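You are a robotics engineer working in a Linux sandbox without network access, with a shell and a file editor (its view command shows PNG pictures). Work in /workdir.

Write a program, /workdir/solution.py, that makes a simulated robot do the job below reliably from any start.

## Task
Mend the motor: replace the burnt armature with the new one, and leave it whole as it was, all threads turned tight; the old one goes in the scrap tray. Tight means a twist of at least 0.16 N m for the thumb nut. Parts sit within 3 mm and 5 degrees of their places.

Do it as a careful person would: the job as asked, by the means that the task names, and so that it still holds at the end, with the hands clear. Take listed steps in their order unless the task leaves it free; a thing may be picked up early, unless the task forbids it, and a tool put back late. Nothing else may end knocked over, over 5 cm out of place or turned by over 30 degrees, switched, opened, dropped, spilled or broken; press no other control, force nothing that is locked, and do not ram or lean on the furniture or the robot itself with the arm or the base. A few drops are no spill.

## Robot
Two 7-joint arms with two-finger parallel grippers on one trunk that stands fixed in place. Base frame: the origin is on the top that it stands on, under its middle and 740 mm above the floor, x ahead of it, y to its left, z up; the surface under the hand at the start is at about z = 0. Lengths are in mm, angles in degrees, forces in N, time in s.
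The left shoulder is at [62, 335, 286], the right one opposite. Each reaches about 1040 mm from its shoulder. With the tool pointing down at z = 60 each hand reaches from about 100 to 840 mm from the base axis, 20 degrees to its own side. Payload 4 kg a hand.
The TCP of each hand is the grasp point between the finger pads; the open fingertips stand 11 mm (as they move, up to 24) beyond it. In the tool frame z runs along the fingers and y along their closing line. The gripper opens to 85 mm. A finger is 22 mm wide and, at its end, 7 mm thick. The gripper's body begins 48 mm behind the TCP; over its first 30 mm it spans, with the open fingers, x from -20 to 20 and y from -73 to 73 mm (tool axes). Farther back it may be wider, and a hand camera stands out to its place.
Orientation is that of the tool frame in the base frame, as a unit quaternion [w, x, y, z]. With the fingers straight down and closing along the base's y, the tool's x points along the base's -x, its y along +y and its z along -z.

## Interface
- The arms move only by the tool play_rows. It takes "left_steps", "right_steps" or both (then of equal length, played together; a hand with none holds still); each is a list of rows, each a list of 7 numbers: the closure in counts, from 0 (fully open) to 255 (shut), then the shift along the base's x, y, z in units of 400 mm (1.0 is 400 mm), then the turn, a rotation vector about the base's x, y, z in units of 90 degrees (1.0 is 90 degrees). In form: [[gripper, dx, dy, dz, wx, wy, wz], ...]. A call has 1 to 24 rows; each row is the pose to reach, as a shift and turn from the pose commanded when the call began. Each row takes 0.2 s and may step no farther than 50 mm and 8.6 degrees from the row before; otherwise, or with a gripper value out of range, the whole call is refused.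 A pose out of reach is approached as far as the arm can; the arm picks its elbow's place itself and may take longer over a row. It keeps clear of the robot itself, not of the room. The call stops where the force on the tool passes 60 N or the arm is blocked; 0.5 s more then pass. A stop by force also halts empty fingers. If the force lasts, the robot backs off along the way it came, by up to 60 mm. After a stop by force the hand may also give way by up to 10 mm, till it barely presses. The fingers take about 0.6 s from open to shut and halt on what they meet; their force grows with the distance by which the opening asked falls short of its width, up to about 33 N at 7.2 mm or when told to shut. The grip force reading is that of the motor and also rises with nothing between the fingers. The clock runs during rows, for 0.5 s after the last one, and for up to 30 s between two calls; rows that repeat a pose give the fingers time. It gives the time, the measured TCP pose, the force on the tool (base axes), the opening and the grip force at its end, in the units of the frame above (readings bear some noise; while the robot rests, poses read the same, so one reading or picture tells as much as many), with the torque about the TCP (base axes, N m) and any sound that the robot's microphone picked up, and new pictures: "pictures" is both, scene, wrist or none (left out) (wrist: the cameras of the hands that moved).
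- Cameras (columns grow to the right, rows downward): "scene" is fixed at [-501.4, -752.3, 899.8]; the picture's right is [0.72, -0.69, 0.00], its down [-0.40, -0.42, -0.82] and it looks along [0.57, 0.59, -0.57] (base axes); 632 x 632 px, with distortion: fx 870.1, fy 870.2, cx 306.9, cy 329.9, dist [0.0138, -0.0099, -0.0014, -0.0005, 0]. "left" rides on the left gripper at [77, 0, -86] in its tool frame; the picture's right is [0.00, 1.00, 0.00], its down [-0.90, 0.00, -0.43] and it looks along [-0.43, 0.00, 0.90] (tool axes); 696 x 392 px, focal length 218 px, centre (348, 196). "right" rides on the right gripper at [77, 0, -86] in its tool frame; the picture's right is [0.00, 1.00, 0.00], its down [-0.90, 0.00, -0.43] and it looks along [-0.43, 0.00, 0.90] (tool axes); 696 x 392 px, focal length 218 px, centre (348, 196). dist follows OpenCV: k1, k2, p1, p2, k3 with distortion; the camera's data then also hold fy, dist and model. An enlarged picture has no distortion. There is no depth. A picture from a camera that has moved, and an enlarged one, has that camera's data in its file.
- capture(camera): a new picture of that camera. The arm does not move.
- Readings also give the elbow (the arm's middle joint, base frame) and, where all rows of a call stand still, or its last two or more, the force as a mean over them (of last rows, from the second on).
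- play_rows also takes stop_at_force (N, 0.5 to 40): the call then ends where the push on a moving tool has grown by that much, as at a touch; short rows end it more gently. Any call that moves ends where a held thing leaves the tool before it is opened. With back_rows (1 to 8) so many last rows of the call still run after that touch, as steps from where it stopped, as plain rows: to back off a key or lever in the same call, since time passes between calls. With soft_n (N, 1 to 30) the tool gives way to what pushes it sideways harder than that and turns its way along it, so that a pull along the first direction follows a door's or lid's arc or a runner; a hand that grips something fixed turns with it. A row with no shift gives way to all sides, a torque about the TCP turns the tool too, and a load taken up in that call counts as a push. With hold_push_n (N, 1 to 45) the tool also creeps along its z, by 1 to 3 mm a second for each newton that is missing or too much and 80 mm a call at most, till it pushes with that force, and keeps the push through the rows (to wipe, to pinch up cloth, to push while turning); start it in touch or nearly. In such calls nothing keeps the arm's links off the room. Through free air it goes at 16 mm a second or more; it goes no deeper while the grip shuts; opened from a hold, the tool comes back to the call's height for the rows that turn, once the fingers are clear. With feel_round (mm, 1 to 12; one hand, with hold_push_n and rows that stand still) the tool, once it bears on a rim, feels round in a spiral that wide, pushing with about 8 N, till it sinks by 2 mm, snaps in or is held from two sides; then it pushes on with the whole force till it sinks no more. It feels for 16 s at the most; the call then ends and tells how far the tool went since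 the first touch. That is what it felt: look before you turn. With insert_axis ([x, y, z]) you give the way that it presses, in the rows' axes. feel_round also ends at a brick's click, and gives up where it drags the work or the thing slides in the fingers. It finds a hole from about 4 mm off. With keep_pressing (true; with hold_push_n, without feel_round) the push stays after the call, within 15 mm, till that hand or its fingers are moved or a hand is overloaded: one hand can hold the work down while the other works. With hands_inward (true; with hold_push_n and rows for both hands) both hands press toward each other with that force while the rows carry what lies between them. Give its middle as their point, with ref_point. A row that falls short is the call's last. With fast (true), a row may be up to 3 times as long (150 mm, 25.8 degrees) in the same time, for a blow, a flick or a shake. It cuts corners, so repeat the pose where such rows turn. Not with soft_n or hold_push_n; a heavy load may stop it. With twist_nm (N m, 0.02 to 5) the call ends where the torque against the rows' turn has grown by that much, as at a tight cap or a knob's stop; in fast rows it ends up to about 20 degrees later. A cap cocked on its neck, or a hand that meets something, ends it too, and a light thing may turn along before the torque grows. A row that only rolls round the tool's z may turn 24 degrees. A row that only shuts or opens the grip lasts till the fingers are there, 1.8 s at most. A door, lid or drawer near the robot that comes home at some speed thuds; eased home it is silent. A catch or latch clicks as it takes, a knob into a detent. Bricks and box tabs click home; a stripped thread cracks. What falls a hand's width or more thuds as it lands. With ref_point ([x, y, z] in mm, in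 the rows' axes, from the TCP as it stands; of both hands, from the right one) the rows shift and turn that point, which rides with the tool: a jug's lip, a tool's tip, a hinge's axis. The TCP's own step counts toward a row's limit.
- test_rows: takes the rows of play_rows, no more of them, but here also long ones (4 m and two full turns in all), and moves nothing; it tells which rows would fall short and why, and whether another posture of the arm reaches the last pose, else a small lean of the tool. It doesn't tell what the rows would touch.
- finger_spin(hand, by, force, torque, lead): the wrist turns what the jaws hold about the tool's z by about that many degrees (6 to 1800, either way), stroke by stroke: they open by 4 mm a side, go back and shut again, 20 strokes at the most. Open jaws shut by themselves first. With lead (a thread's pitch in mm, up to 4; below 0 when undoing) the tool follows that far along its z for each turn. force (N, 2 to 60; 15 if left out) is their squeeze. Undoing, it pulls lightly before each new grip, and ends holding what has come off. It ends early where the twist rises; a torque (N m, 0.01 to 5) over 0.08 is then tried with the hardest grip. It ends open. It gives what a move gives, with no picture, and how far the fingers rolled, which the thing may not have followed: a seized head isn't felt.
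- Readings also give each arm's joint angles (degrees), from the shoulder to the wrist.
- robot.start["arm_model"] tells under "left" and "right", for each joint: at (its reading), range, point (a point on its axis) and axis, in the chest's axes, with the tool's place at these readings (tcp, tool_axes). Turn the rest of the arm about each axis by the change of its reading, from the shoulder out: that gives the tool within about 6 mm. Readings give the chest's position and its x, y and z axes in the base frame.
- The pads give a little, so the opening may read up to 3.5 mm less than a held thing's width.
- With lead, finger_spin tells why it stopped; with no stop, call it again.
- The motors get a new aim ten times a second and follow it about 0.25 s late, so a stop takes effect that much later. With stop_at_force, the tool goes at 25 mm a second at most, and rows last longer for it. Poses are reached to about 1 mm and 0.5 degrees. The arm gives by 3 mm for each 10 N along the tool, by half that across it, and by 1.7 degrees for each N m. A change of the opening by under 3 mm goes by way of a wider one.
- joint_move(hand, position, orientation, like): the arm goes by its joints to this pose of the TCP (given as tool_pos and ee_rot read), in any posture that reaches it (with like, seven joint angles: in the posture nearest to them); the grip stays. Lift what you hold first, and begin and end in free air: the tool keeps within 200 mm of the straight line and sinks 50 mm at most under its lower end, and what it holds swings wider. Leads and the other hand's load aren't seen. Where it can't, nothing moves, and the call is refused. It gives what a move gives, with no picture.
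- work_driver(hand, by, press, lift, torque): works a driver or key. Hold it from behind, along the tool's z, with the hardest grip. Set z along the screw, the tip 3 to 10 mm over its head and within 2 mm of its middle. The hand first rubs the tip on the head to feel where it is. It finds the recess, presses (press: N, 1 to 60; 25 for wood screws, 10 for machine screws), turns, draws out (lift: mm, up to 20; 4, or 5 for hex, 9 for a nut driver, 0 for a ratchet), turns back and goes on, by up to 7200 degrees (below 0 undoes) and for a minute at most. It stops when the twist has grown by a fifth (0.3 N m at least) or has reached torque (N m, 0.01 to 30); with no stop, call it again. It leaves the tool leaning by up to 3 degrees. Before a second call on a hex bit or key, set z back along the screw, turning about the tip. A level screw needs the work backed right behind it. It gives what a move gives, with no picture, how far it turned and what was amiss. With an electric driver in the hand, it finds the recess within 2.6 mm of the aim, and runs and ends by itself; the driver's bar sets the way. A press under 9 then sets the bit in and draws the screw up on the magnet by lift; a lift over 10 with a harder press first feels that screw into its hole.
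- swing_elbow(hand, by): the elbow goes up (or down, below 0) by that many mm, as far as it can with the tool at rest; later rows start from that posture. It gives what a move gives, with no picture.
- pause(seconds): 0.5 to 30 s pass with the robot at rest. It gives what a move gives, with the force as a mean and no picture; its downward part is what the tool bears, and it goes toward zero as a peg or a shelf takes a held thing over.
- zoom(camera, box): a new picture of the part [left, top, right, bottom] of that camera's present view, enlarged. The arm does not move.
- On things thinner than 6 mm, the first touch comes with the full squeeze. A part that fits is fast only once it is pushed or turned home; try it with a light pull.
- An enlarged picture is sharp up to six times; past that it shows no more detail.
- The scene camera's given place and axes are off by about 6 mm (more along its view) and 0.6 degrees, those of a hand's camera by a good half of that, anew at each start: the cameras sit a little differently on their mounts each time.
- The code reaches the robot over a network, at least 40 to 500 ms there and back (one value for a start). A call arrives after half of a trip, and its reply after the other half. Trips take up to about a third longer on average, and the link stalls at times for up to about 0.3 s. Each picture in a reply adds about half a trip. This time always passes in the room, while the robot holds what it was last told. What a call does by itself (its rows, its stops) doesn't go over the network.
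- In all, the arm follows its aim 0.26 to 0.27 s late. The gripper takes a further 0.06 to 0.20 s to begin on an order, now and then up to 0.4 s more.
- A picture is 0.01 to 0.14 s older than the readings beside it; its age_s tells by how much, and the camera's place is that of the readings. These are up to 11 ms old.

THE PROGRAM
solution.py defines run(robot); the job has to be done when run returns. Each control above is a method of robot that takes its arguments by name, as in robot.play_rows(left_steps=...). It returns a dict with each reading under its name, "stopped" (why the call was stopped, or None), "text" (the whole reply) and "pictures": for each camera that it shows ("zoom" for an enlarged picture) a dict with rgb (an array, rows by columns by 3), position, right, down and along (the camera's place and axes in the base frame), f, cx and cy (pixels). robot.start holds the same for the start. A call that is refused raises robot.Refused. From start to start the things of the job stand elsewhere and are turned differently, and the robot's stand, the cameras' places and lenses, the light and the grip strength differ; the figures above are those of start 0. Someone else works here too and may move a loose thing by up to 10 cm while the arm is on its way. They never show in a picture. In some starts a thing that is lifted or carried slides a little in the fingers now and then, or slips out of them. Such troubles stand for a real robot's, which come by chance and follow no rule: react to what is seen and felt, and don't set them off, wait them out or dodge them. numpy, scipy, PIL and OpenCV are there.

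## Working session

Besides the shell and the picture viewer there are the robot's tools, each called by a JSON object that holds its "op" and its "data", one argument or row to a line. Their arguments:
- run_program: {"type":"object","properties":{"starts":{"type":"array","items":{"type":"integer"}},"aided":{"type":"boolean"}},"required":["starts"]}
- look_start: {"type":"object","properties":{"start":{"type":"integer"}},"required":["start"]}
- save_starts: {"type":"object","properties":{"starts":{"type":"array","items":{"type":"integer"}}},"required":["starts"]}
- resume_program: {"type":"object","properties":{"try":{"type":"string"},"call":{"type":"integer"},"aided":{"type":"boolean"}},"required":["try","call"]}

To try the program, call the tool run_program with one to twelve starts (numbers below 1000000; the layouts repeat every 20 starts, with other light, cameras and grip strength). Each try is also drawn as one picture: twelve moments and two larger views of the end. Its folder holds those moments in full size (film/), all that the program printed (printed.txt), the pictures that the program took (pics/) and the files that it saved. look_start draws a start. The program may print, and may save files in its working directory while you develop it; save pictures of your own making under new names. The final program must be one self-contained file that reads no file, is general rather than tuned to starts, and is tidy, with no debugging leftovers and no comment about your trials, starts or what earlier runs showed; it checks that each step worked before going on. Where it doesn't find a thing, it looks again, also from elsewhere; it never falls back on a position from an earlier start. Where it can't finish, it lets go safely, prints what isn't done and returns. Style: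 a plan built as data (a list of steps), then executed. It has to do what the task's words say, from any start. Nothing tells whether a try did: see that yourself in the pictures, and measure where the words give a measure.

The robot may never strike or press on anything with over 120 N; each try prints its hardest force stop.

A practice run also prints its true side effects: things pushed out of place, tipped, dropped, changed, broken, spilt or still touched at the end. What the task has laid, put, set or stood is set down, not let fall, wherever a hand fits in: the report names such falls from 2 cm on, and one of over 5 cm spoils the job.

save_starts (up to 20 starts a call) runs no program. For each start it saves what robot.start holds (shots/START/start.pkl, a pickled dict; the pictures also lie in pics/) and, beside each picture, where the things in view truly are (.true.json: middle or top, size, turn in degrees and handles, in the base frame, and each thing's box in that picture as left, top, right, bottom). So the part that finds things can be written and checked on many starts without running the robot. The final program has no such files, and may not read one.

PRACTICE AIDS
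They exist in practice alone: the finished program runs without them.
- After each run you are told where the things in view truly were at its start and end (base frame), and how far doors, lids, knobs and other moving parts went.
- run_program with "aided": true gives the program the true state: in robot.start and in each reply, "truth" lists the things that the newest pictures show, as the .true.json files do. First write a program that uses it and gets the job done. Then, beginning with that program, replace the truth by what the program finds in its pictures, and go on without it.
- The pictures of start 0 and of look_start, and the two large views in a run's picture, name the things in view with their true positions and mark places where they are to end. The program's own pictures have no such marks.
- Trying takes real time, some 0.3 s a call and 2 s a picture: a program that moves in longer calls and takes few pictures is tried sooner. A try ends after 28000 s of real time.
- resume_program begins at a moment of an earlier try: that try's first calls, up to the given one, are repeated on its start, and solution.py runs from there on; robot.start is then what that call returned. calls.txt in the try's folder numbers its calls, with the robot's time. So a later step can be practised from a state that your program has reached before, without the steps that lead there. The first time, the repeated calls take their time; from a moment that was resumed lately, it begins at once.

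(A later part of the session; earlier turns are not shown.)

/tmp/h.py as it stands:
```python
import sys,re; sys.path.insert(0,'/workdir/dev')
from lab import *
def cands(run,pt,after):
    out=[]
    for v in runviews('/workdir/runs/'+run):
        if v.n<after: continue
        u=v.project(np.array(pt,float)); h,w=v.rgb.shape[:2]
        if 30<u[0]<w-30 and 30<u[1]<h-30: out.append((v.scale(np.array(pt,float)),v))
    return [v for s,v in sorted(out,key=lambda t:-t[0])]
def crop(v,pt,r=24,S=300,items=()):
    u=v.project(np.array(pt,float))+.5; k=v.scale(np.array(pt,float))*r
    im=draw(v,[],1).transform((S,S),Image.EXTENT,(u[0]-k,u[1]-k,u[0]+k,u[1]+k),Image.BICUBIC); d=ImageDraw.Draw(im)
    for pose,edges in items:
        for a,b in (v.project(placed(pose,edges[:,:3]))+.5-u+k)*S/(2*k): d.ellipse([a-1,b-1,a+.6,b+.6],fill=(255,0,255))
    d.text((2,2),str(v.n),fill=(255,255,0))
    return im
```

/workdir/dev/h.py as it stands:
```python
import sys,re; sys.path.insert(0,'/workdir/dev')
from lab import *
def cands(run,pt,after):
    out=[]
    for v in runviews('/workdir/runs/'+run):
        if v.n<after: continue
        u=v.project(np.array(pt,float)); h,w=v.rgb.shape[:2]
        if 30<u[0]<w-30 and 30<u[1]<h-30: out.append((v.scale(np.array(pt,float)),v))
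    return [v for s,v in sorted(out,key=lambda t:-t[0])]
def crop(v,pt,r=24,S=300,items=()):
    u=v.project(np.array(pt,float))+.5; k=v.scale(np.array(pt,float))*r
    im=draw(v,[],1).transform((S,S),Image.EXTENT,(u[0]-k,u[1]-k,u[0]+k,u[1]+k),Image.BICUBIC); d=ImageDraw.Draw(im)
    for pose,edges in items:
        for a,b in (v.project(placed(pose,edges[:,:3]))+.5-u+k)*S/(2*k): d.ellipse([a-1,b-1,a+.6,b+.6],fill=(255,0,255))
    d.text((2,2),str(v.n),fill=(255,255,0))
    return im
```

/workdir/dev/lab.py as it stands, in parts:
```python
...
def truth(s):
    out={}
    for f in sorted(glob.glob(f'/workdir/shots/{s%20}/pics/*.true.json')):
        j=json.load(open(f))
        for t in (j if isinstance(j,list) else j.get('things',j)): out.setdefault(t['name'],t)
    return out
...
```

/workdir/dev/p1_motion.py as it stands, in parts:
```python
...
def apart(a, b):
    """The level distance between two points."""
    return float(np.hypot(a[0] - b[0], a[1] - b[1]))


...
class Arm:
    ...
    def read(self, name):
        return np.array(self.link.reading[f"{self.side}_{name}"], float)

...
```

{"op": "run_program", "data": {
  "starts": [74,75,76,77,78,79,80,81],
  "aided": true
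}}

```text
start 74: the program ran to its end; ended at 936 s after 398 calls; force stops 0; side effects: none; picture: runs/036_start74/film.png
truly, at the start (base frame, mm): new armature middle [294.0, 8.0, 59.0], turned -31.0 degrees; end bracket middle [200.0, -10.0, 129.0], turned -90.0 degrees; thumb nut middle [200.0, 26.0, 139.0], turned -90.0 degrees; thumb nut middle [200.0, -46.0, 139.0], turned -90.0 degrees; burnt armature middle [200.0, -10.0, 75.0], turned -90.0 degrees; scrap tray top [199.0, 126.0, 4.0], turned -73.0 degrees; motor leaflet middle [501.0, -73.0, 133.0], turned -72.0 degrees; drill motor middle [350.0, 355.0, 53.0], turned 90.0 degrees; planet carrier middle [270.0, 315.0, 28.0], turned 140.0 degrees; gearbox leaflet middle [548.0, 530.0, 133.0], turned -90.0 degrees; thrust washer middle [270.0, 395.0, 27.0], turned 90.0 degrees; wooden armature block middle [210.0, -165.0, 14.0], turned -90.0 degrees; wooden parts board middle [270.0, 355.0, 28.0], turned -90.0 degrees; output spindle middle [190.0, 395.0, 43.0], turned 90.0 degrees
truly, at the end (base frame, mm): new armature middle [200.0, -10.0, 75.0], turned -103.0 degrees; end bracket middle [200.0, -10.0, 129.0], turned -90.0 degrees; thumb nut middle [345.0, -270.0, 7.0], turned -62.0 degrees; thumb nut middle [367.0, 195.0, 7.0], turned 23.0 degrees; burnt armature middle [207.0, 125.0, 21.0], turned 108.0 degrees; scrap tray top [199.0, 126.0, 4.0], turned -73.0 degrees; gearbox leaflet middle [548.0, 530.0, 133.0], turned -90.0 degrees; drill motor middle [350.0, 355.0, 53.0], turned 90.0 degrees; thrust washer middle [270.0, 395.0, 27.0], turned 90.0 degrees; planet carrier middle [270.0, 315.0, 28.0], turned 140.0 degrees; wooden parts board middle [270.0, 355.0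, 28.0], turned -90.0 degrees; output spindle middle [190.0, 395.0, 43.0], turned 90.0 degrees; motor leaflet middle [501.0, -73.0, 133.0], turned -72.0 degrees
SLIP ('first nut', np.True_) [200.0, -47.0, 175.0] [((200, -46, 145), 0), ((200, 26, 139), 0)]
unscrew the first nut: the first nut has slipped out of the fingers
SLIP ('second nut', np.True_) [200.0, 26.0, 172.0] [((200, 26, 145), 0), ((319, 189, 7), 0)]
SLIP ('end bracket', np.True_) [200.0, -11.0, 187.0] [((102, -29, 7), 0)]
lay the end bracket aside: the end bracket has slipped out of the fingers
SLIP ('end bracket', np.False_) [140.0, -25.0, 187.0] [((106, -19, 7), 0)]
put the end bracket on: the end bracket has slipped out of the fingers
put the end bracket on: what the right hand held has slipped out
set the first nut on its stud: what the right hand held has slipped out
SLIP ('first nut', np.False_) [326.0, 187.0, 167.0] [((345, -270, 7), 0), ((367, 195, 7), 180)]
set the first nut on its stud: the first nut has slipped out of the fingers
set the first nut on its stud: the first nut is not where it was
set the first nut on its stud: the first nut is not where it was
set the first nut on its stud: the first nut is not where it was
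set the first nut on its stud: the first nut is not where it was
Not done: set the first nut on its stud; tighten the first nut; set the second nut on its stud; tighten the second nut; take the hands away

start 75: the program ran to its end; ended at 679 s after 272 calls; force stops 0; side effects: none; picture: runs/036_start75/film.png
truly, at the start (base frame, mm): new armature middle [307.0, -123.0, 59.0], turned -29.0 degrees; end bracket middle [200.0, 40.0, 129.0], turned -90.0 degrees; thumb nut middle [200.0, 76.0, 139.0], turned -90.0 degrees; thumb nut middle [200.0, 4.0, 139.0], turned -90.0 degrees; burnt armature middle [200.0, 40.0, 75.0], turned -90.0 degrees; scrap tray top [349.0, 30.0, 4.0], turned -168.0 degrees; motor leaflet middle [554.0, -65.0, 133.0], turned -92.0 degrees; scrap tray middle [349.0, 30.0, 14.0], turned -168.0 degrees; wooden armature block middle [210.0, -115.0, 14.0], turned -90.0 degrees; drill motor middle [350.0, 405.0, 53.0], turned 90.0 degrees; planet carrier middle [270.0, 365.0, 28.0], turned 140.0 degrees
truly, at the end (base frame, mm): new armature middle [284.0, -39.0, 17.0], turned 12.0 degrees; end bracket middle [235.0, 185.0, 7.0], turned -109.0 degrees; thumb nut middle [341.0, -250.0, 7.0], turned 2.0 degrees; thumb nut middle [326.0, 165.0, 7.0], turned -87.0 degrees; burnt armature middle [363.0, 25.0, 21.0], turned -179.0 degrees; scrap tray top [349.0, 30.0, 4.0], turned -168.0 degrees; drill motor middle [350.0, 405.0, 53.0], turned 90.0 degrees; gearbox leaflet middle [549.0, 580.0, 133.0], turned -90.0 degrees; planet carrier middle [270.0, 365.0, 28.0], turned 140.0 degrees; thrust washer middle [270.0, 445.0, 27.0], turned 90.0 degrees; wooden parts board middle [270.0, 405.0, 28.0], turned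 -90.0 degrees; output spindle middle [190.0, 445.0, 43.0], turned 90.0 degrees; planet carrier middle [190.0, 365.0, 28.0], turned 115.0 degrees
SLIP ('first nut', np.True_) [200.0, 4.0, 190.0] [((200, 4, 145), 0), ((200, 76, 139), 0)]
unscrew the first nut: the first nut has slipped out of the fingers
SLIP ('new armature', np.False_) [306.0, -115.0, 274.0] [((284, -39, 17), 90)]
put the new armature in: the new armature has slipped out of the fingers
put the new armature in: the hand met something at the new armature
put the new armature in: the hand met something at the new armature
put the new armature in: the hand met something at the new armature
put the new armature in: the hand met something at the new armature
put the new armature in: the hand met something at the new armature
Not done: put the new armature in; put the end bracket on; set the first nut on its stud; tighten the first nut; set the second nut on its stud; tighten the second nut; take the hands away

start 76: the program ran to its end; ended at 960 s after 398 calls; force stops 0; side effects: none; picture: runs/036_start76/film.png
truly, at the start (base frame, mm): new armature middle [102.0, -130.0, 59.0], turned 29.0 degrees; end bracket middle [200.0, -60.0, 129.0], turned -90.0 degrees; thumb nut middle [200.0, -24.0, 139.0], turned -90.0 degrees; thumb nut middle [200.0, -96.0, 139.0], turned -90.0 degrees; burnt armature middle [200.0, -60.0, 75.0], turned -90.0 degrees; scrap tray top [151.0, 119.0, 4.0], turned -113.0 degrees; motor leaflet middle [537.0, -111.0, 133.0], turned -79.0 degrees; drill motor middle [350.0, 305.0, 53.0], turned 90.0 degrees; planet carrier middle [270.0, 265.0, 28.0], turned 140.0 degrees
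truly, at the end (base frame, mm): new armature middle [200.0, -60.0, 75.0], turned 58.0 degrees; end bracket middle [201.0, -60.0, 129.0], turned -90.0 degrees; thumb nut middle [200.0, -24.0, 139.0], turned 8.0 degrees; thumb nut middle [200.0, -96.0, 139.0], turned 19.0 degrees; burnt armature middle [159.0, 110.0, 21.0], turned 62.0 degrees; scrap tray top [151.0, 119.0, 4.0], turned -113.0 degrees; gearbox leaflet middle [549.0, 480.0, 133.0], turned -90.0 degrees; drill motor middle [350.0, 305.0, 53.0], turned 90.0 degrees; thrust washer middle [270.0, 345.0, 27.0], turned 90.0 degrees; motor leaflet middle [537.0, -111.0, 133.0], turned -79.0 degrees; planet carrier middle [270.0, 265.0, 28.0], turned 140.0 degrees; wooden parts board middle [270.0, 305.0, 28.0], turned -90.0 degrees; output spindle middle [190.0, 345.0, 43.0], turned 90.0 degrees
SLIP ('first nut', np.True_) [201.0, -96.0, 190.0] [((200, -96, 145), 0), ((200, -24, 139), 0)]
lay the first nut aside: the first nut has slipped out of the fingers
SLIP ('second nut', np.True_) [200.0, -24.0, 174.0] [((200, -24, 145), 0), ((335, -124, 7), 0)]
SLIP ('new armature', np.False_) [102.0, -130.0, 251.0] [((100, -129, 59), 0)]
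put the new armature in: the new armature has slipped out of the fingers
set the second nut on its stud: what the right hand held has slipped out
The motor is mended.

start 77: the program ran to its end; ended at 1031 s after 430 calls; force stops 0; side effects: none; picture: runs/036_start77/film.png
truly, at the start (base frame, mm): new armature middle [121.0, -12.0, 59.0], turned 2.0 degrees; end bracket middle [200.0, 40.0, 129.0], turned -90.0 degrees; thumb nut middle [200.0, 76.0, 139.0], turned -90.0 degrees; thumb nut middle [200.0, 4.0, 139.0], turned -90.0 degrees; burnt armature middle [200.0, 40.0, 75.0], turned -90.0 degrees; scrap tray top [189.0, 229.0, 4.0], turned -95.0 degrees; motor leaflet middle [507.0, 70.0, 133.0], turned -74.0 degrees; drill motor middle [350.0, 405.0, 53.0], turned 90.0 degrees; planet carrier middle [270.0, 365.0, 28.0], turned 140.0 degrees; wooden armature block middle [210.0, -115.0, 14.0], turned -90.0 degrees; thrust washer middle [270.0, 445.0, 27.0], turned 90.0 degrees; wooden parts board middle [270.0, 405.0, 28.0], turned -90.0 degrees; gearbox leaflet middle [549.0, 580.0, 133.0], turned -90.0 degrees; output spindle middle [190.0, 445.0, 43.0], turned 90.0 degrees; planet carrier middle [190.0, 365.0, 28.0], turned 115.0 degrees; scrap tray middle [189.0, 229.0, 14.0], turned -95.0 degrees
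truly, at the end (base frame, mm): new armature middle [200.0, 40.0, 75.0], turned 82.0 degrees; end bracket middle [200.0, 39.0, 129.0], turned -90.0 degrees; thumb nut middle [200.0, 76.0, 139.0], turned 41.0 degrees; thumb nut middle [200.0, 4.0, 139.0], turned 10.0 degrees; burnt armature middle [200.0, 223.0, 21.0], turned 85.0 degrees; scrap tray top [189.0, 229.0, 4.0], turned -95.0 degrees; drill motor middle [350.0, 405.0, 53.0], turned 90.0 degrees; gearbox leaflet middle [549.0, 580.0, 133.0], turned -90.0 degrees; planet carrier middle [270.0, 365.0, 28.0], turned 140.0 degrees; thrust washer middle [270.0, 445.0, 27.0], turned 90.0 degrees; wooden parts board middle [270.0, 405.0, 28.0], turned -90.0 degrees; output spindle middle [190.0, 445.0, 43.0], turned 90.0 degrees; planet carrier middle [190.0, 365.0, 28.0], turned 115.0 degrees; motor leaflet middle [507.0, 70.0, 133.0], turned -74.0 degrees
SLIP ('second nut', np.True_) [200.0, 77.0, 173.0] [((200, 76, 145), 0), ((289, -139, 7), 0)]
SLIP ('new armature', np.False_) [123.0, -11.0, 274.0] [((122, -12, 59), 0)]
put the new armature in: the new armature has slipped out of the fingers
SLIP ('end bracket', np.False_) [322.0, -49.0, 118.0] [((323, -49, 7), 0)]
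put the end bracket on: the end bracket has slipped out of the fingers
SLIP ('first nut', np.False_) [290.0, -140.0, 190.0] [((287, -139, 7), 0), ((345, -141, 7), 0)]
set the first nut on its stud: the first nut has slipped out of the fingers
The motor is mended.

start 78: the program ran to its end; ended at 678 s after 275 calls; force stops 0; side effects: none; picture: runs/036_start78/film.png
truly, at the start (base frame, mm): new armature middle [291.0, -125.0, 59.0], turned -44.0 degrees; end bracket middle [200.0, -60.0, 129.0], turned -90.0 degrees; thumb nut middle [200.0, -24.0, 139.0], turned -90.0 degrees; thumb nut middle [200.0, -96.0, 139.0], turned -90.0 degrees; burnt armature middle [200.0, -60.0, 75.0], turned -90.0 degrees; scrap tray top [208.0, 78.0, 4.0], turned -86.0 degrees; motor leaflet middle [469.0, -36.0, 133.0], turned -86.0 degrees; drill motor middle [350.0, 305.0, 53.0], turned 90.0 degrees; scrap tray middle [208.0, 78.0, 14.0], turned -86.0 degrees; planet carrier middle [270.0, 265.0, 28.0], turned 140.0 degrees; wooden armature block middle [210.0, -215.0, 14.0], turned -90.0 degrees; planet carrier middle [190.0, 265.0, 28.0], turned 115.0 degrees; wooden parts board middle [270.0, 305.0, 28.0], turned -90.0 degrees; thrust washer middle [270.0, 345.0, 27.0], turned 90.0 degrees; output spindle middle [190.0, 345.0, 43.0], turned 90.0 degrees
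truly, at the end (base frame, mm): new armature middle [200.0, -60.0, 75.0], turned -103.0 degrees; end bracket middle [199.0, -60.0, 129.0], turned -90.0 degrees; thumb nut middle [300.0, -1.0, 7.0], turned 116.0 degrees; thumb nut middle [190.0, -189.0, 15.0], turned 9.0 degrees; burnt armature middle [206.0, 77.0, 21.0], turned -98.0 degrees; scrap tray top [208.0, 78.0, 4.0], turned -86.0 degrees; gearbox leaflet middle [549.0, 480.0, 133.0], turned -90.0 degrees; drill motor middle [350.0, 305.0, 53.0], turned 90.0 degrees; thrust washer middle [270.0, 345.0, 27.0], turned 90.0 degrees; planet carrier middle [270.0, 265.0, 28.0], turned 140.0 degrees; wooden parts board middle [270.0, 305.0, 28.0], turned -90.0 degrees; ring gear middle [335.0, 605.0, 22.0], turned 90.0 degrees; output spindle middle [190.0, 345.0, 43.0], turned 90.0 degrees
SLIP ('first nut', np.True_) [200.0, -96.0, 190.0] [((190, -189, 15), 180), ((200, -24, 139), 0)]
unscrew the first nut: the first nut has slipped out of the fingers
SLIP ('second nut', np.True_) [200.0, -24.0, 178.0] [((190, -189, 15), 180), ((200, -24, 145), 0)]
SLIP ('end bracket', np.True_) [199.0, -60.0, 167.0] [((200, -60, 129), 0)]
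lay the end bracket aside: the end bracket has slipped out of the fingers
SLIP ('end bracket', np.False_) [350.0, -309.0, 164.0] [((347, -310, 7), 0)]
put the end bracket on: the end bracket has slipped out of the fingers
set the first nut on its stud: the first nut is out of reach
set the first nut on its stud: the first nut is out of reach
set the first nut on its stud: the first nut is out of reach
set the first nut on its stud: the first nut is out of reach
set the first nut on its stud: the first nut is out of reach
set the first nut on its stud: the first nut is out of reach
Not done: set the first nut on its stud; tighten the first nut; set the second nut on its stud; tighten the second nut; take the hands away

start 79: the program ran to its end; ended at 1068 s after 499 calls; force stops 0; side effects: none; picture: runs/036_start79/film.png
truly, at the start (base frame, mm): new armature middle [141.0, -110.0, 59.0], turned -23.0 degrees; end bracket middle [200.0, 40.0, 129.0], turned -90.0 degrees; thumb nut middle [200.0, 76.0, 139.0], turned -90.0 degrees; thumb nut middle [200.0, 4.0, 139.0], turned -90.0 degrees; burnt armature middle [200.0, 40.0, 75.0], turned -90.0 degrees; scrap tray top [317.0, 101.0, 4.0], turned 162.0 degrees; drill motor middle [350.0, 405.0, 53.0], turned 90.0 degrees; motor leaflet middle [525.0, 76.0, 133.0], turned -95.0 degrees; planet carrier middle [270.0, 365.0, 28.0], turned 140.0 degrees; thrust washer middle [270.0, 445.0, 27.0], turned 90.0 degrees; gearbox leaflet middle [549.0, 580.0, 133.0], turned -90.0 degrees; wooden parts board middle [270.0, 405.0, 28.0], turned -90.0 degrees; wooden armature block middle [210.0, -115.0, 14.0], turned -90.0 degrees; planet carrier middle [190.0, 365.0, 28.0], turned 115.0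 degrees; output spindle middle [190.0, 445.0, 43.0], turned 90.0 degrees; scrap tray middle [317.0, 101.0, 14.0], turned 162.0 degrees
truly, at the end (base frame, mm): new armature middle [200.0, 40.0, 75.0], turned 157.0 degrees; end bracket middle [-49.0, 101.0, 7.0], turned 50.0 degrees; thumb nut middle [291.0, -120.0, 7.0], turned 178.0 degrees; thumb nut middle [306.0, -65.0, 7.0], turned -118.0 degrees; burnt armature middle [319.0, 87.0, 21.0], turned -2.0 degrees; scrap tray top [321.0, 99.0, 4.0], turned 164.0 degrees; drill motor middle [350.0, 405.0, 53.0], turned 90.0 degrees; gearbox leaflet middle [549.0, 580.0, 133.0], turned -90.0 degrees; planet carrier middle [270.0, 365.0, 28.0], turned 140.0 degrees; thrust washer middle [270.0, 445.0, 27.0], turned 90.0 degrees; wooden parts board middle [270.0, 405.0, 28.0], turned -90.0 degrees; output spindle middle [190.0, 445.0, 43.0], turned 90.0 degrees; motor leaflet middle [525.0, 76.0, 133.0], turned -95.0 degrees; planet carrier middle [190.0, 365.0, 28.0], turned 115.0 degrees
SLIP ('first nut', np.True_) [200.0, 4.0, 190.0] [((200, 4, 145), 0), ((200, 76, 139), 0)]
unscrew the first nut: the first nut has slipped out of the fingers
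SLIP ('second nut', np.True_) [199.0, 75.0, 178.0] [((200, 76, 145), 0), ((306, -65, 7), 0)]
unscrew the second nut: the second nut has slipped out of the fingers
SLIP ('end bracket', np.True_) [196.0, 91.0, 187.0] [((-49, 101, 7), 180)]
lay the end bracket aside: the end bracket has slipped out of the fingers
SLIP ('burnt armature', np.True_) [200.0, 41.0, 180.0] [((200, 40, 75), 0)]
put the burnt armature in the tray: the burnt armature has slipped out of the fingers
SLIP ('new armature', np.False_) [145.0, -97.0, 274.0] [((174, -43, 17), 90)]
put the new armature in: the new armature has slipped out of the fingers
put the new armature in: the new armature is not where it was
put the new armature in: the new armature did not stay as it was put
put the end bracket on: the end bracket is not where it was
put the end bracket on: the end bracket is not where it was
put the end bracket on: the end bracket is not where it was
put the end bracket on: the end bracket is not where it was
put the end bracket on: the end bracket is not where it was
put the end bracket on: the end bracket is not where it was
Not done: put the end bracket on; set the first nut on its stud; tighten the first nut; set the second nut on its stud; tighten the second nut; take the hands away

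start 80: the program ran to its end; ended at 523 s after 219 calls; force stops 0; side effects: none; picture: runs/036_start80/film.png
truly, at the start (base frame, mm): new armature middle [124.0, -171.0, 59.0], turned 141.0 degrees; end bracket middle [200.0, -60.0, 129.0], turned -90.0 degrees; thumb nut middle [200.0, -24.0, 139.0], turned -90.0 degrees; thumb nut middle [200.0, -96.0, 139.0], turned -90.0 degrees; burnt armature middle [200.0, -60.0, 75.0], turned -90.0 degrees; scrap tray top [188.0, 103.0, 4.0], turned 69.0 degrees; motor leaflet middle [511.0, -104.0, 133.0], turned -88.0 degrees; drill motor middle [350.0, 305.0, 53.0], turned 90.0 degrees; planet carrier middle [270.0, 265.0, 28.0], turned 140.0 degrees; wooden armature block middle [210.0, -215.0, 14.0], turned -90.0 degrees; scrap tray middle [188.0, 103.0, 14.0], turned 69.0 degrees
truly, at the end (base frame, mm): new armature middle [124.0, -171.0, 59.0], turned 141.0 degrees; end bracket middle [249.0, -113.0, 7.0], turned -98.0 degrees; thumb nut middle [309.0, 46.0, 7.0], turned 104.0 degrees; thumb nut middle [343.0, 5.0, 7.0], turned -125.0 degrees; burnt armature middle [195.0, 97.0, 21.0], turned -110.0 degrees; scrap tray top [188.0, 103.0, 4.0], turned 69.0 degrees; gearbox leaflet middle [549.0, 480.0, 133.0], turned -90.0 degrees; drill motor middle [350.0, 305.0, 53.0], turned 90.0 degrees; thrust washer middle [270.0, 345.0, 27.0], turned 90.0 degrees; motor leaflet middle [511.0, -104.0, 133.0], turned -88.0 degrees; planet carrier middle [270.0, 265.0, 28.0], turned 140.0 degrees; wooden parts board middle [270.0, 305.0, 28.0], turned -90.0 degrees; ring gear middle [335.0, 605.0, 22.0], turned 90.0 degrees; output spindle middle [190.0, 345.0, 43.0], turned 90.0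 degrees
lay the first nut aside: the first nut has slipped out of the fingers
SLIP ('second nut', np.True_) [200.0, -24.0, 175.0] [((200, -24, 145), 0), ((343, 5, 7), 0)]
SLIP ('end bracket', np.True_) [259.0, -115.0, 187.0] [((249, -113, 7), 0)]
lay the end bracket aside: the end bracket has slipped out of the fingers
SLIP ('burnt armature', np.True_) [200.0, -60.0, 169.0] [((200, -60, 75), 0)]
put the burnt armature in the tray: the burnt armature has slipped out of the fingers
put the new armature in: the new armature is out of reach
put the new armature in: the new armature is out of reach
put the new armature in: the new armature is out of reach
put the new armature in: the new armature is out of reach
put the new armature in: the new armature is out of reach
put the new armature in: the new armature is out of reach
Not done: put the new armature in; put the end bracket on; set the first nut on its stud; tighten the first nut; set the second nut on its stud; tighten the second nut; take the hands away

start 81: the program ran to its end; ended at 559 s after 226 calls; force stops 0; side effects: none; picture: runs/036_start81/film.png
truly, at the start (base frame, mm): new armature middle [227.0, -288.0, 59.0], turned -142.0 degrees; end bracket middle [200.0, -60.0, 129.0], turned -90.0 degrees; thumb nut middle [200.0, -24.0, 139.0], turned -90.0 degrees; thumb nut middle [200.0, -96.0, 139.0], turned -90.0 degrees; burnt armature middle [200.0, -60.0, 75.0], turned -90.0 degrees; scrap tray top [212.0, 68.0, 4.0], turned -77.0 degrees; motor leaflet middle [522.0, -180.0, 133.0], turned -87.0 degrees; drill motor middle [350.0, 305.0, 53.0], turned 90.0 degrees; wooden armature block middle [210.0, -215.0, 14.0], turned -90.0 degrees; planet carrier middle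 [270.0, 265.0, 28.0], turned 140.0 degrees; scrap tray middle [212.0, 68.0, 14.0], turned -77.0 degrees
truly, at the end (base frame, mm): new armature middle [227.0, -288.0, 59.0], turned -142.0 degrees; end bracket middle [324.0, -134.0, 7.0], turned -114.0 degrees; thumb nut middle [335.0, 125.0, 7.0], turned -104.0 degrees; thumb nut middle [351.0, 65.0, 7.0], turned -104.0 degrees; burnt armature middle [223.0, 58.0, 21.0], turned 106.0 degrees; scrap tray top [212.0, 68.0, 4.0], turned -77.0 degrees; gearbox leaflet middle [549.0, 480.0, 133.0], turned -90.0 degrees; drill motor middle [350.0, 305.0, 53.0], turned 90.0 degrees; motor leaflet middle [522.0, -180.0, 133.0], turned -87.0 degrees; thrust washer middle [270.0, 345.0, 27.0], turned 90.0 degrees; planet carrier middle [270.0, 265.0, 28.0], turned 140.0 degrees; wooden parts board middle [270.0, 305.0, 28.0], turned -90.0 degrees; output spindle middle [190.0, 345.0, 43.0], turned 90.0 degrees
SLIP ('second nut', np.True_) [200.0, -24.0, 174.0] [((200, -24, 145), 0), ((351, 65, 7), 0)]
unscrew the second nut: the second nut has slipped out of the fingers
SLIP ('burnt armature', np.True_) [200.0, -59.0, 154.0] [((200, -60, 75), 0)]
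put the burnt armature in the tray: the burnt armature has slipped out of the fingers
put the new armature in: the new armature is out of reach
put the new armature in: the new armature is out of reach
put the new armature in: the new armature is out of reach
put the new armature in: the new armature is out of reach
put the new armature in: the new armature is out of reach
put the new armature in: the new armature is out of reach
Not done: put the new armature in; put the end bracket on; set the first nut on its stud; tighten the first nut; set the second nut on its stud; tighten the second nut; take the hands away
```

```bash
cd /workdir; python3 - <<'EOF'
exec(open('/workdir/dev/h.py').read())
for s in range(20):
    t=truth(s).get('new armature')
    if t: c=t.get('centre') or t.get('middle'); print(s,c,round(apart(c,(62,-335))),end=' | ')
EOF
echo; for r in 74 76; do grep -B6 "left the tool" runs/036_start$r/log.txt | grep -E "==|play|##" | sed -E 's/ J \[[^]]*\]//; s/ T \[[^]]*\]//' | cut -c1-170; done; echo; grep -E "found|SLIP" runs/036_start78/log.txt runs/036_start79/log.txt runs/036_start74/log.txt | cut -c1-130 | awk '{k=$5 $6 $7 $8 $9; if(!(k in s)){s[k]=1; print}}'
```

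```text
0 [124.0, -171.0, 59.0] 175 | 1 [227.0, -288.0, 59.0] 172 | 2 [190.0, -197.0, 59.0] 188 | 3 [115.0, -124.0, 59.0] 218 | 4 [110.0, -174.0, 59.0] 168 | 5 [191.0, -181.0, 59.0] 201 | 6 [237.0, -160.0, 59.0] 247 | 7 [296.0, -142.0, 59.0] 303 | 8 [136.0, -11.0, 59.0] 332 | 9 [272.0, -138.0, 59.0] 288 | 10 [264.0, -124.0, 59.0] 292 | 11 [142.0, -79.0, 59.0] 268 | 12 [265.0, -119.0, 59.0] 296 | 13 [131.0, -37.0, 59.0] 306 | 14 [294.0, 8.0, 59.0] 414 | 15 [307.0, -123.0, 59.0] 324 | 16 [102.0, -130.0, 59.0] 209 | 17 [121.0, -12.0, 59.0] 328 | 18 [291.0, -125.0, 59.0] 311 | 19 [141.0, -110.0, 59.0] 238 | 
 286  761.0 == lift ['right', 'end bracket', '']
 287  763.1     play_ r 7  [105.4, -17.3, 146.0] F [-0.5, -0.9, 0.0] gap 0.0 30.8 stopped in row 7 (right hand): the held thing left the tool; the commanded pose is now t
 328  839.4 == lift ['right', 'first nut', '']
 329  841.6     play_ r 7  [320.6, 191.7, 166.4] F [0.5, 1.7, 3.6] gap 0.0 31.5 stopped in row 7 (right hand): the held thing left the tool; the commanded pose is now the
 324  794.7 == lift ['right', 'second nut', '']
 325  796.7     play_ r 7  [351.3, -202.1, 145.5] F [0.3, -0.5, -0.6] gap 0.0 28.9 stopped in row 7 (right hand): the held thing left the tool; the commanded pose is now 

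runs/036_start78/log.txt:  45  118.3    found new armature ARMATURE [291.5, -124.4, 0.0, 0.0]
runs/036_start78/log.txt:  72  228.6 ## SLIP ('first nut', np.True_) [200.4, -96.0, 190.0]
runs/036_start78/log.txt:  87  266.6    found first nut NUT_FLIPPED [187.9, -191.8, 0.0, 0.0]
runs/036_start78/log.txt: 108  370.7 ## SLIP ('second nut', np.True_) [200.0, -23.9, 178.0]
runs/036_start78/log.txt: 131  418.3 ## SLIP ('end bracket', np.True_) [199.3, -60.3, 167.1]
runs/036_start78/log.txt: 138  431.2    found end bracket BRACKET [200.0, -59.6, 122.0, 89.0]
runs/036_start78/log.txt: 161  474.5    found new armature ARMATURE [291.3, -124.9, 0.0, 0.0]
runs/036_start78/log.txt: 197  542.4    found burnt armature LYING [213.6, 76.2, 4.0, -8.1]
runs/036_start78/log.txt: 229  607.0 ## SLIP ('end bracket', np.False_) [349.8, -308.8, 163.9]
runs/036_start78/log.txt: 235  621.8    found end bracket BRACKET [347.2, -309.7, 0.0, 259.3]
runs/036_start79/log.txt:  45  105.6    found new armature ARMATURE [141.4, -110.3, 0.0, 0.0]
runs/036_start79/log.txt:  71  218.8 ## SLIP ('first nut', np.True_) [199.8, 4.3, 190.0]
runs/036_start79/log.txt:  76  229.5    found first nut NUT [200.2, 4.0, 138.5, 0.0]
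runs/036_start79/log.txt: 140  427.3 ## SLIP ('second nut', np.True_) [198.8, 75.4, 178.1]
runs/036_start79/log.txt: 146  440.3    found second nut NUT [200.6, 76.1, 138.5, 0.0]
runs/036_start79/log.txt: 186  508.9 ## SLIP ('end bracket', np.True_) [195.9, 90.7, 187.0]
runs/036_start79/log.txt: 202  557.1    found end bracket BRACKET_ON_END [257.0, 78.9, 4.0, -17.3]
runs/036_start79/log.txt: 205  560.2    found new armature ARMATURE [141.7, -110.5, 0.0, 0.0]
runs/036_start79/log.txt: 227  588.3 ## SLIP ('burnt armature', np.True_) [199.9, 40.7, 179.9]
runs/036_start79/log.txt: 233  599.8    found burnt armature ARMATURE [200.2, 40.3, 16.0, 90.1]
runs/036_start79/log.txt: 265  641.3    found burnt armature LYING [319.4, 94.7, 4.0, 89.2]
runs/036_start79/log.txt: 280  658.8 ## SLIP ('new armature', np.False_) [145.1, -96.7, 274.0]
runs/036_start79/log.txt: 295  690.9    found new armature LYING [167.9, -46.4, 0.0, 207.0]
runs/036_start79/log.txt: 333  762.0    found new armature LYING [347.5, -212.5, 0.0, 98.4]
runs/036_start79/log.txt: 380  860.1    found new armature LYING [364.5, -171.0, 0.0, 101.2]
runs/036_start79/log.txt: 418  939.9    found new armature ARMATURE [351.5, -309.7, 0.0, 289.1]
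runs/036_start79/log.txt: 457 1019.5    found end bracket BRACKET_ON_END [293.2, 151.5, 4.0, -15.1]
runs/036_start79/log.txt: 462 1028.1    found end bracket BRACKET_ON_END [296.2, 159.1, 4.0, -15.8]
runs/036_start79/log.txt: 468 1037.6    found end bracket BRACKET_ON_END [295.7, 159.4, 4.0, -15.6]
runs/036_start79/log.txt: 473 1046.1    found end bracket BRACKET_ON_END [296.6, 160.0, 4.0, -15.6]
runs/036_start79/log.txt: 479 1055.7    found end bracket BRACKET_ON_END [293.3, 150.0, 4.0, -15.4]
runs/036_start74/log.txt:  48  120.9    found new armature ARMATURE [294.4, 8.4, 0.0, 0.0]
runs/036_start74/log.txt:  78  242.6 ## SLIP ('first nut', np.True_) [200.0, -46.7, 175.1]
runs/036_start74/log.txt:  84  257.1    found first nut NUT [200.1, -45.6, 138.5, 0.0]
runs/036_start74/log.txt: 127  412.7 ## SLIP ('second nut', np.True_) [200.2, 26.3, 171.6]
runs/036_start74/log.txt: 156  473.0 ## SLIP ('end bracket', np.True_) [200.3, -11.1, 187.0]
runs/036_start74/log.txt: 172  527.8    found end bracket BRACKET [101.8, -27.3, 0.0, 156.1]
runs/036_start74/log.txt: 175  532.8    found new armature ARMATURE [294.0, 8.5, 0.0, 0.0]
runs/036_start74/log.txt: 210  601.4    found burnt armature LYING [200.0, 123.5, 4.0, 198.3]
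runs/036_start74/log.txt: 257  684.1 ## SLIP ('end bracket', np.False_) [140.2, -24.6, 187.0]
runs/036_start74/log.txt: 275  742.0    found end bracket BRACKET [106.2, -18.1, 0.0, 60.2]
runs/036_start74/log.txt: 292  769.1    found end bracket BRACKET [108.2, -18.0, 0.0, 58.9]
runs/036_start74/log.txt: 334  847.5    found first nut NUT [326.5, 188.8, 0.0, 209.7]
runs/036_start74/log.txt: 345  866.8 ## SLIP ('first nut', np.False_) [325.6, 187.3, 166.9]
runs/036_start74/log.txt: 360  902.4    found first nut NUT_ON_RIM [254.3, 187.1, 0.0, 108.1]
runs/036_start74/log.txt: 366  910.3    found first nut NUT_ON_RIM [253.7, 187.0, 0.0, 108.0]
runs/036_start74/log.txt: 372  918.1    found first nut NUT_ON_RIM [253.7, 186.9, 0.0, 108.2]
runs/036_start74/log.txt: 377  925.0    found first nut NUT_ON_RIM [254.2, 186.5, 0.0, 108.7]
```

```bash
cd /workdir && ls && ls dev && cat dev/build.sh && wc -l dev/p*.py
```

```text
__pycache__
dev
pics
runs
shots
solution.py
start0
base.py
build.sh
ed.py
h.py
hook.py
lab.py
mont.py
p1_motion.py
p2_vision.py
p3_027.py
p3_job.py
p3_old.py
s.sh
show.sh
slides.py
sol_016.py
sol_017.py
t_carry.py
t_drop.py
t_rel.py
t_roll.py
t_roll2.py
t_slip.py
t_stand.py
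t_swing.py
tight.py
#!/bin/bash
cd /workdir && cat dev/p1_motion.py dev/p2_vision.py dev/p3_job.py "$@" > solution.py && python3 -m py_compile solution.py && wc -l solution.py
   282 dev/p1_motion.py
   225 dev/p2_vision.py
   732 dev/p3_027.py
   775 dev/p3_job.py
   565 dev/p3_old.py
  2579 total
```

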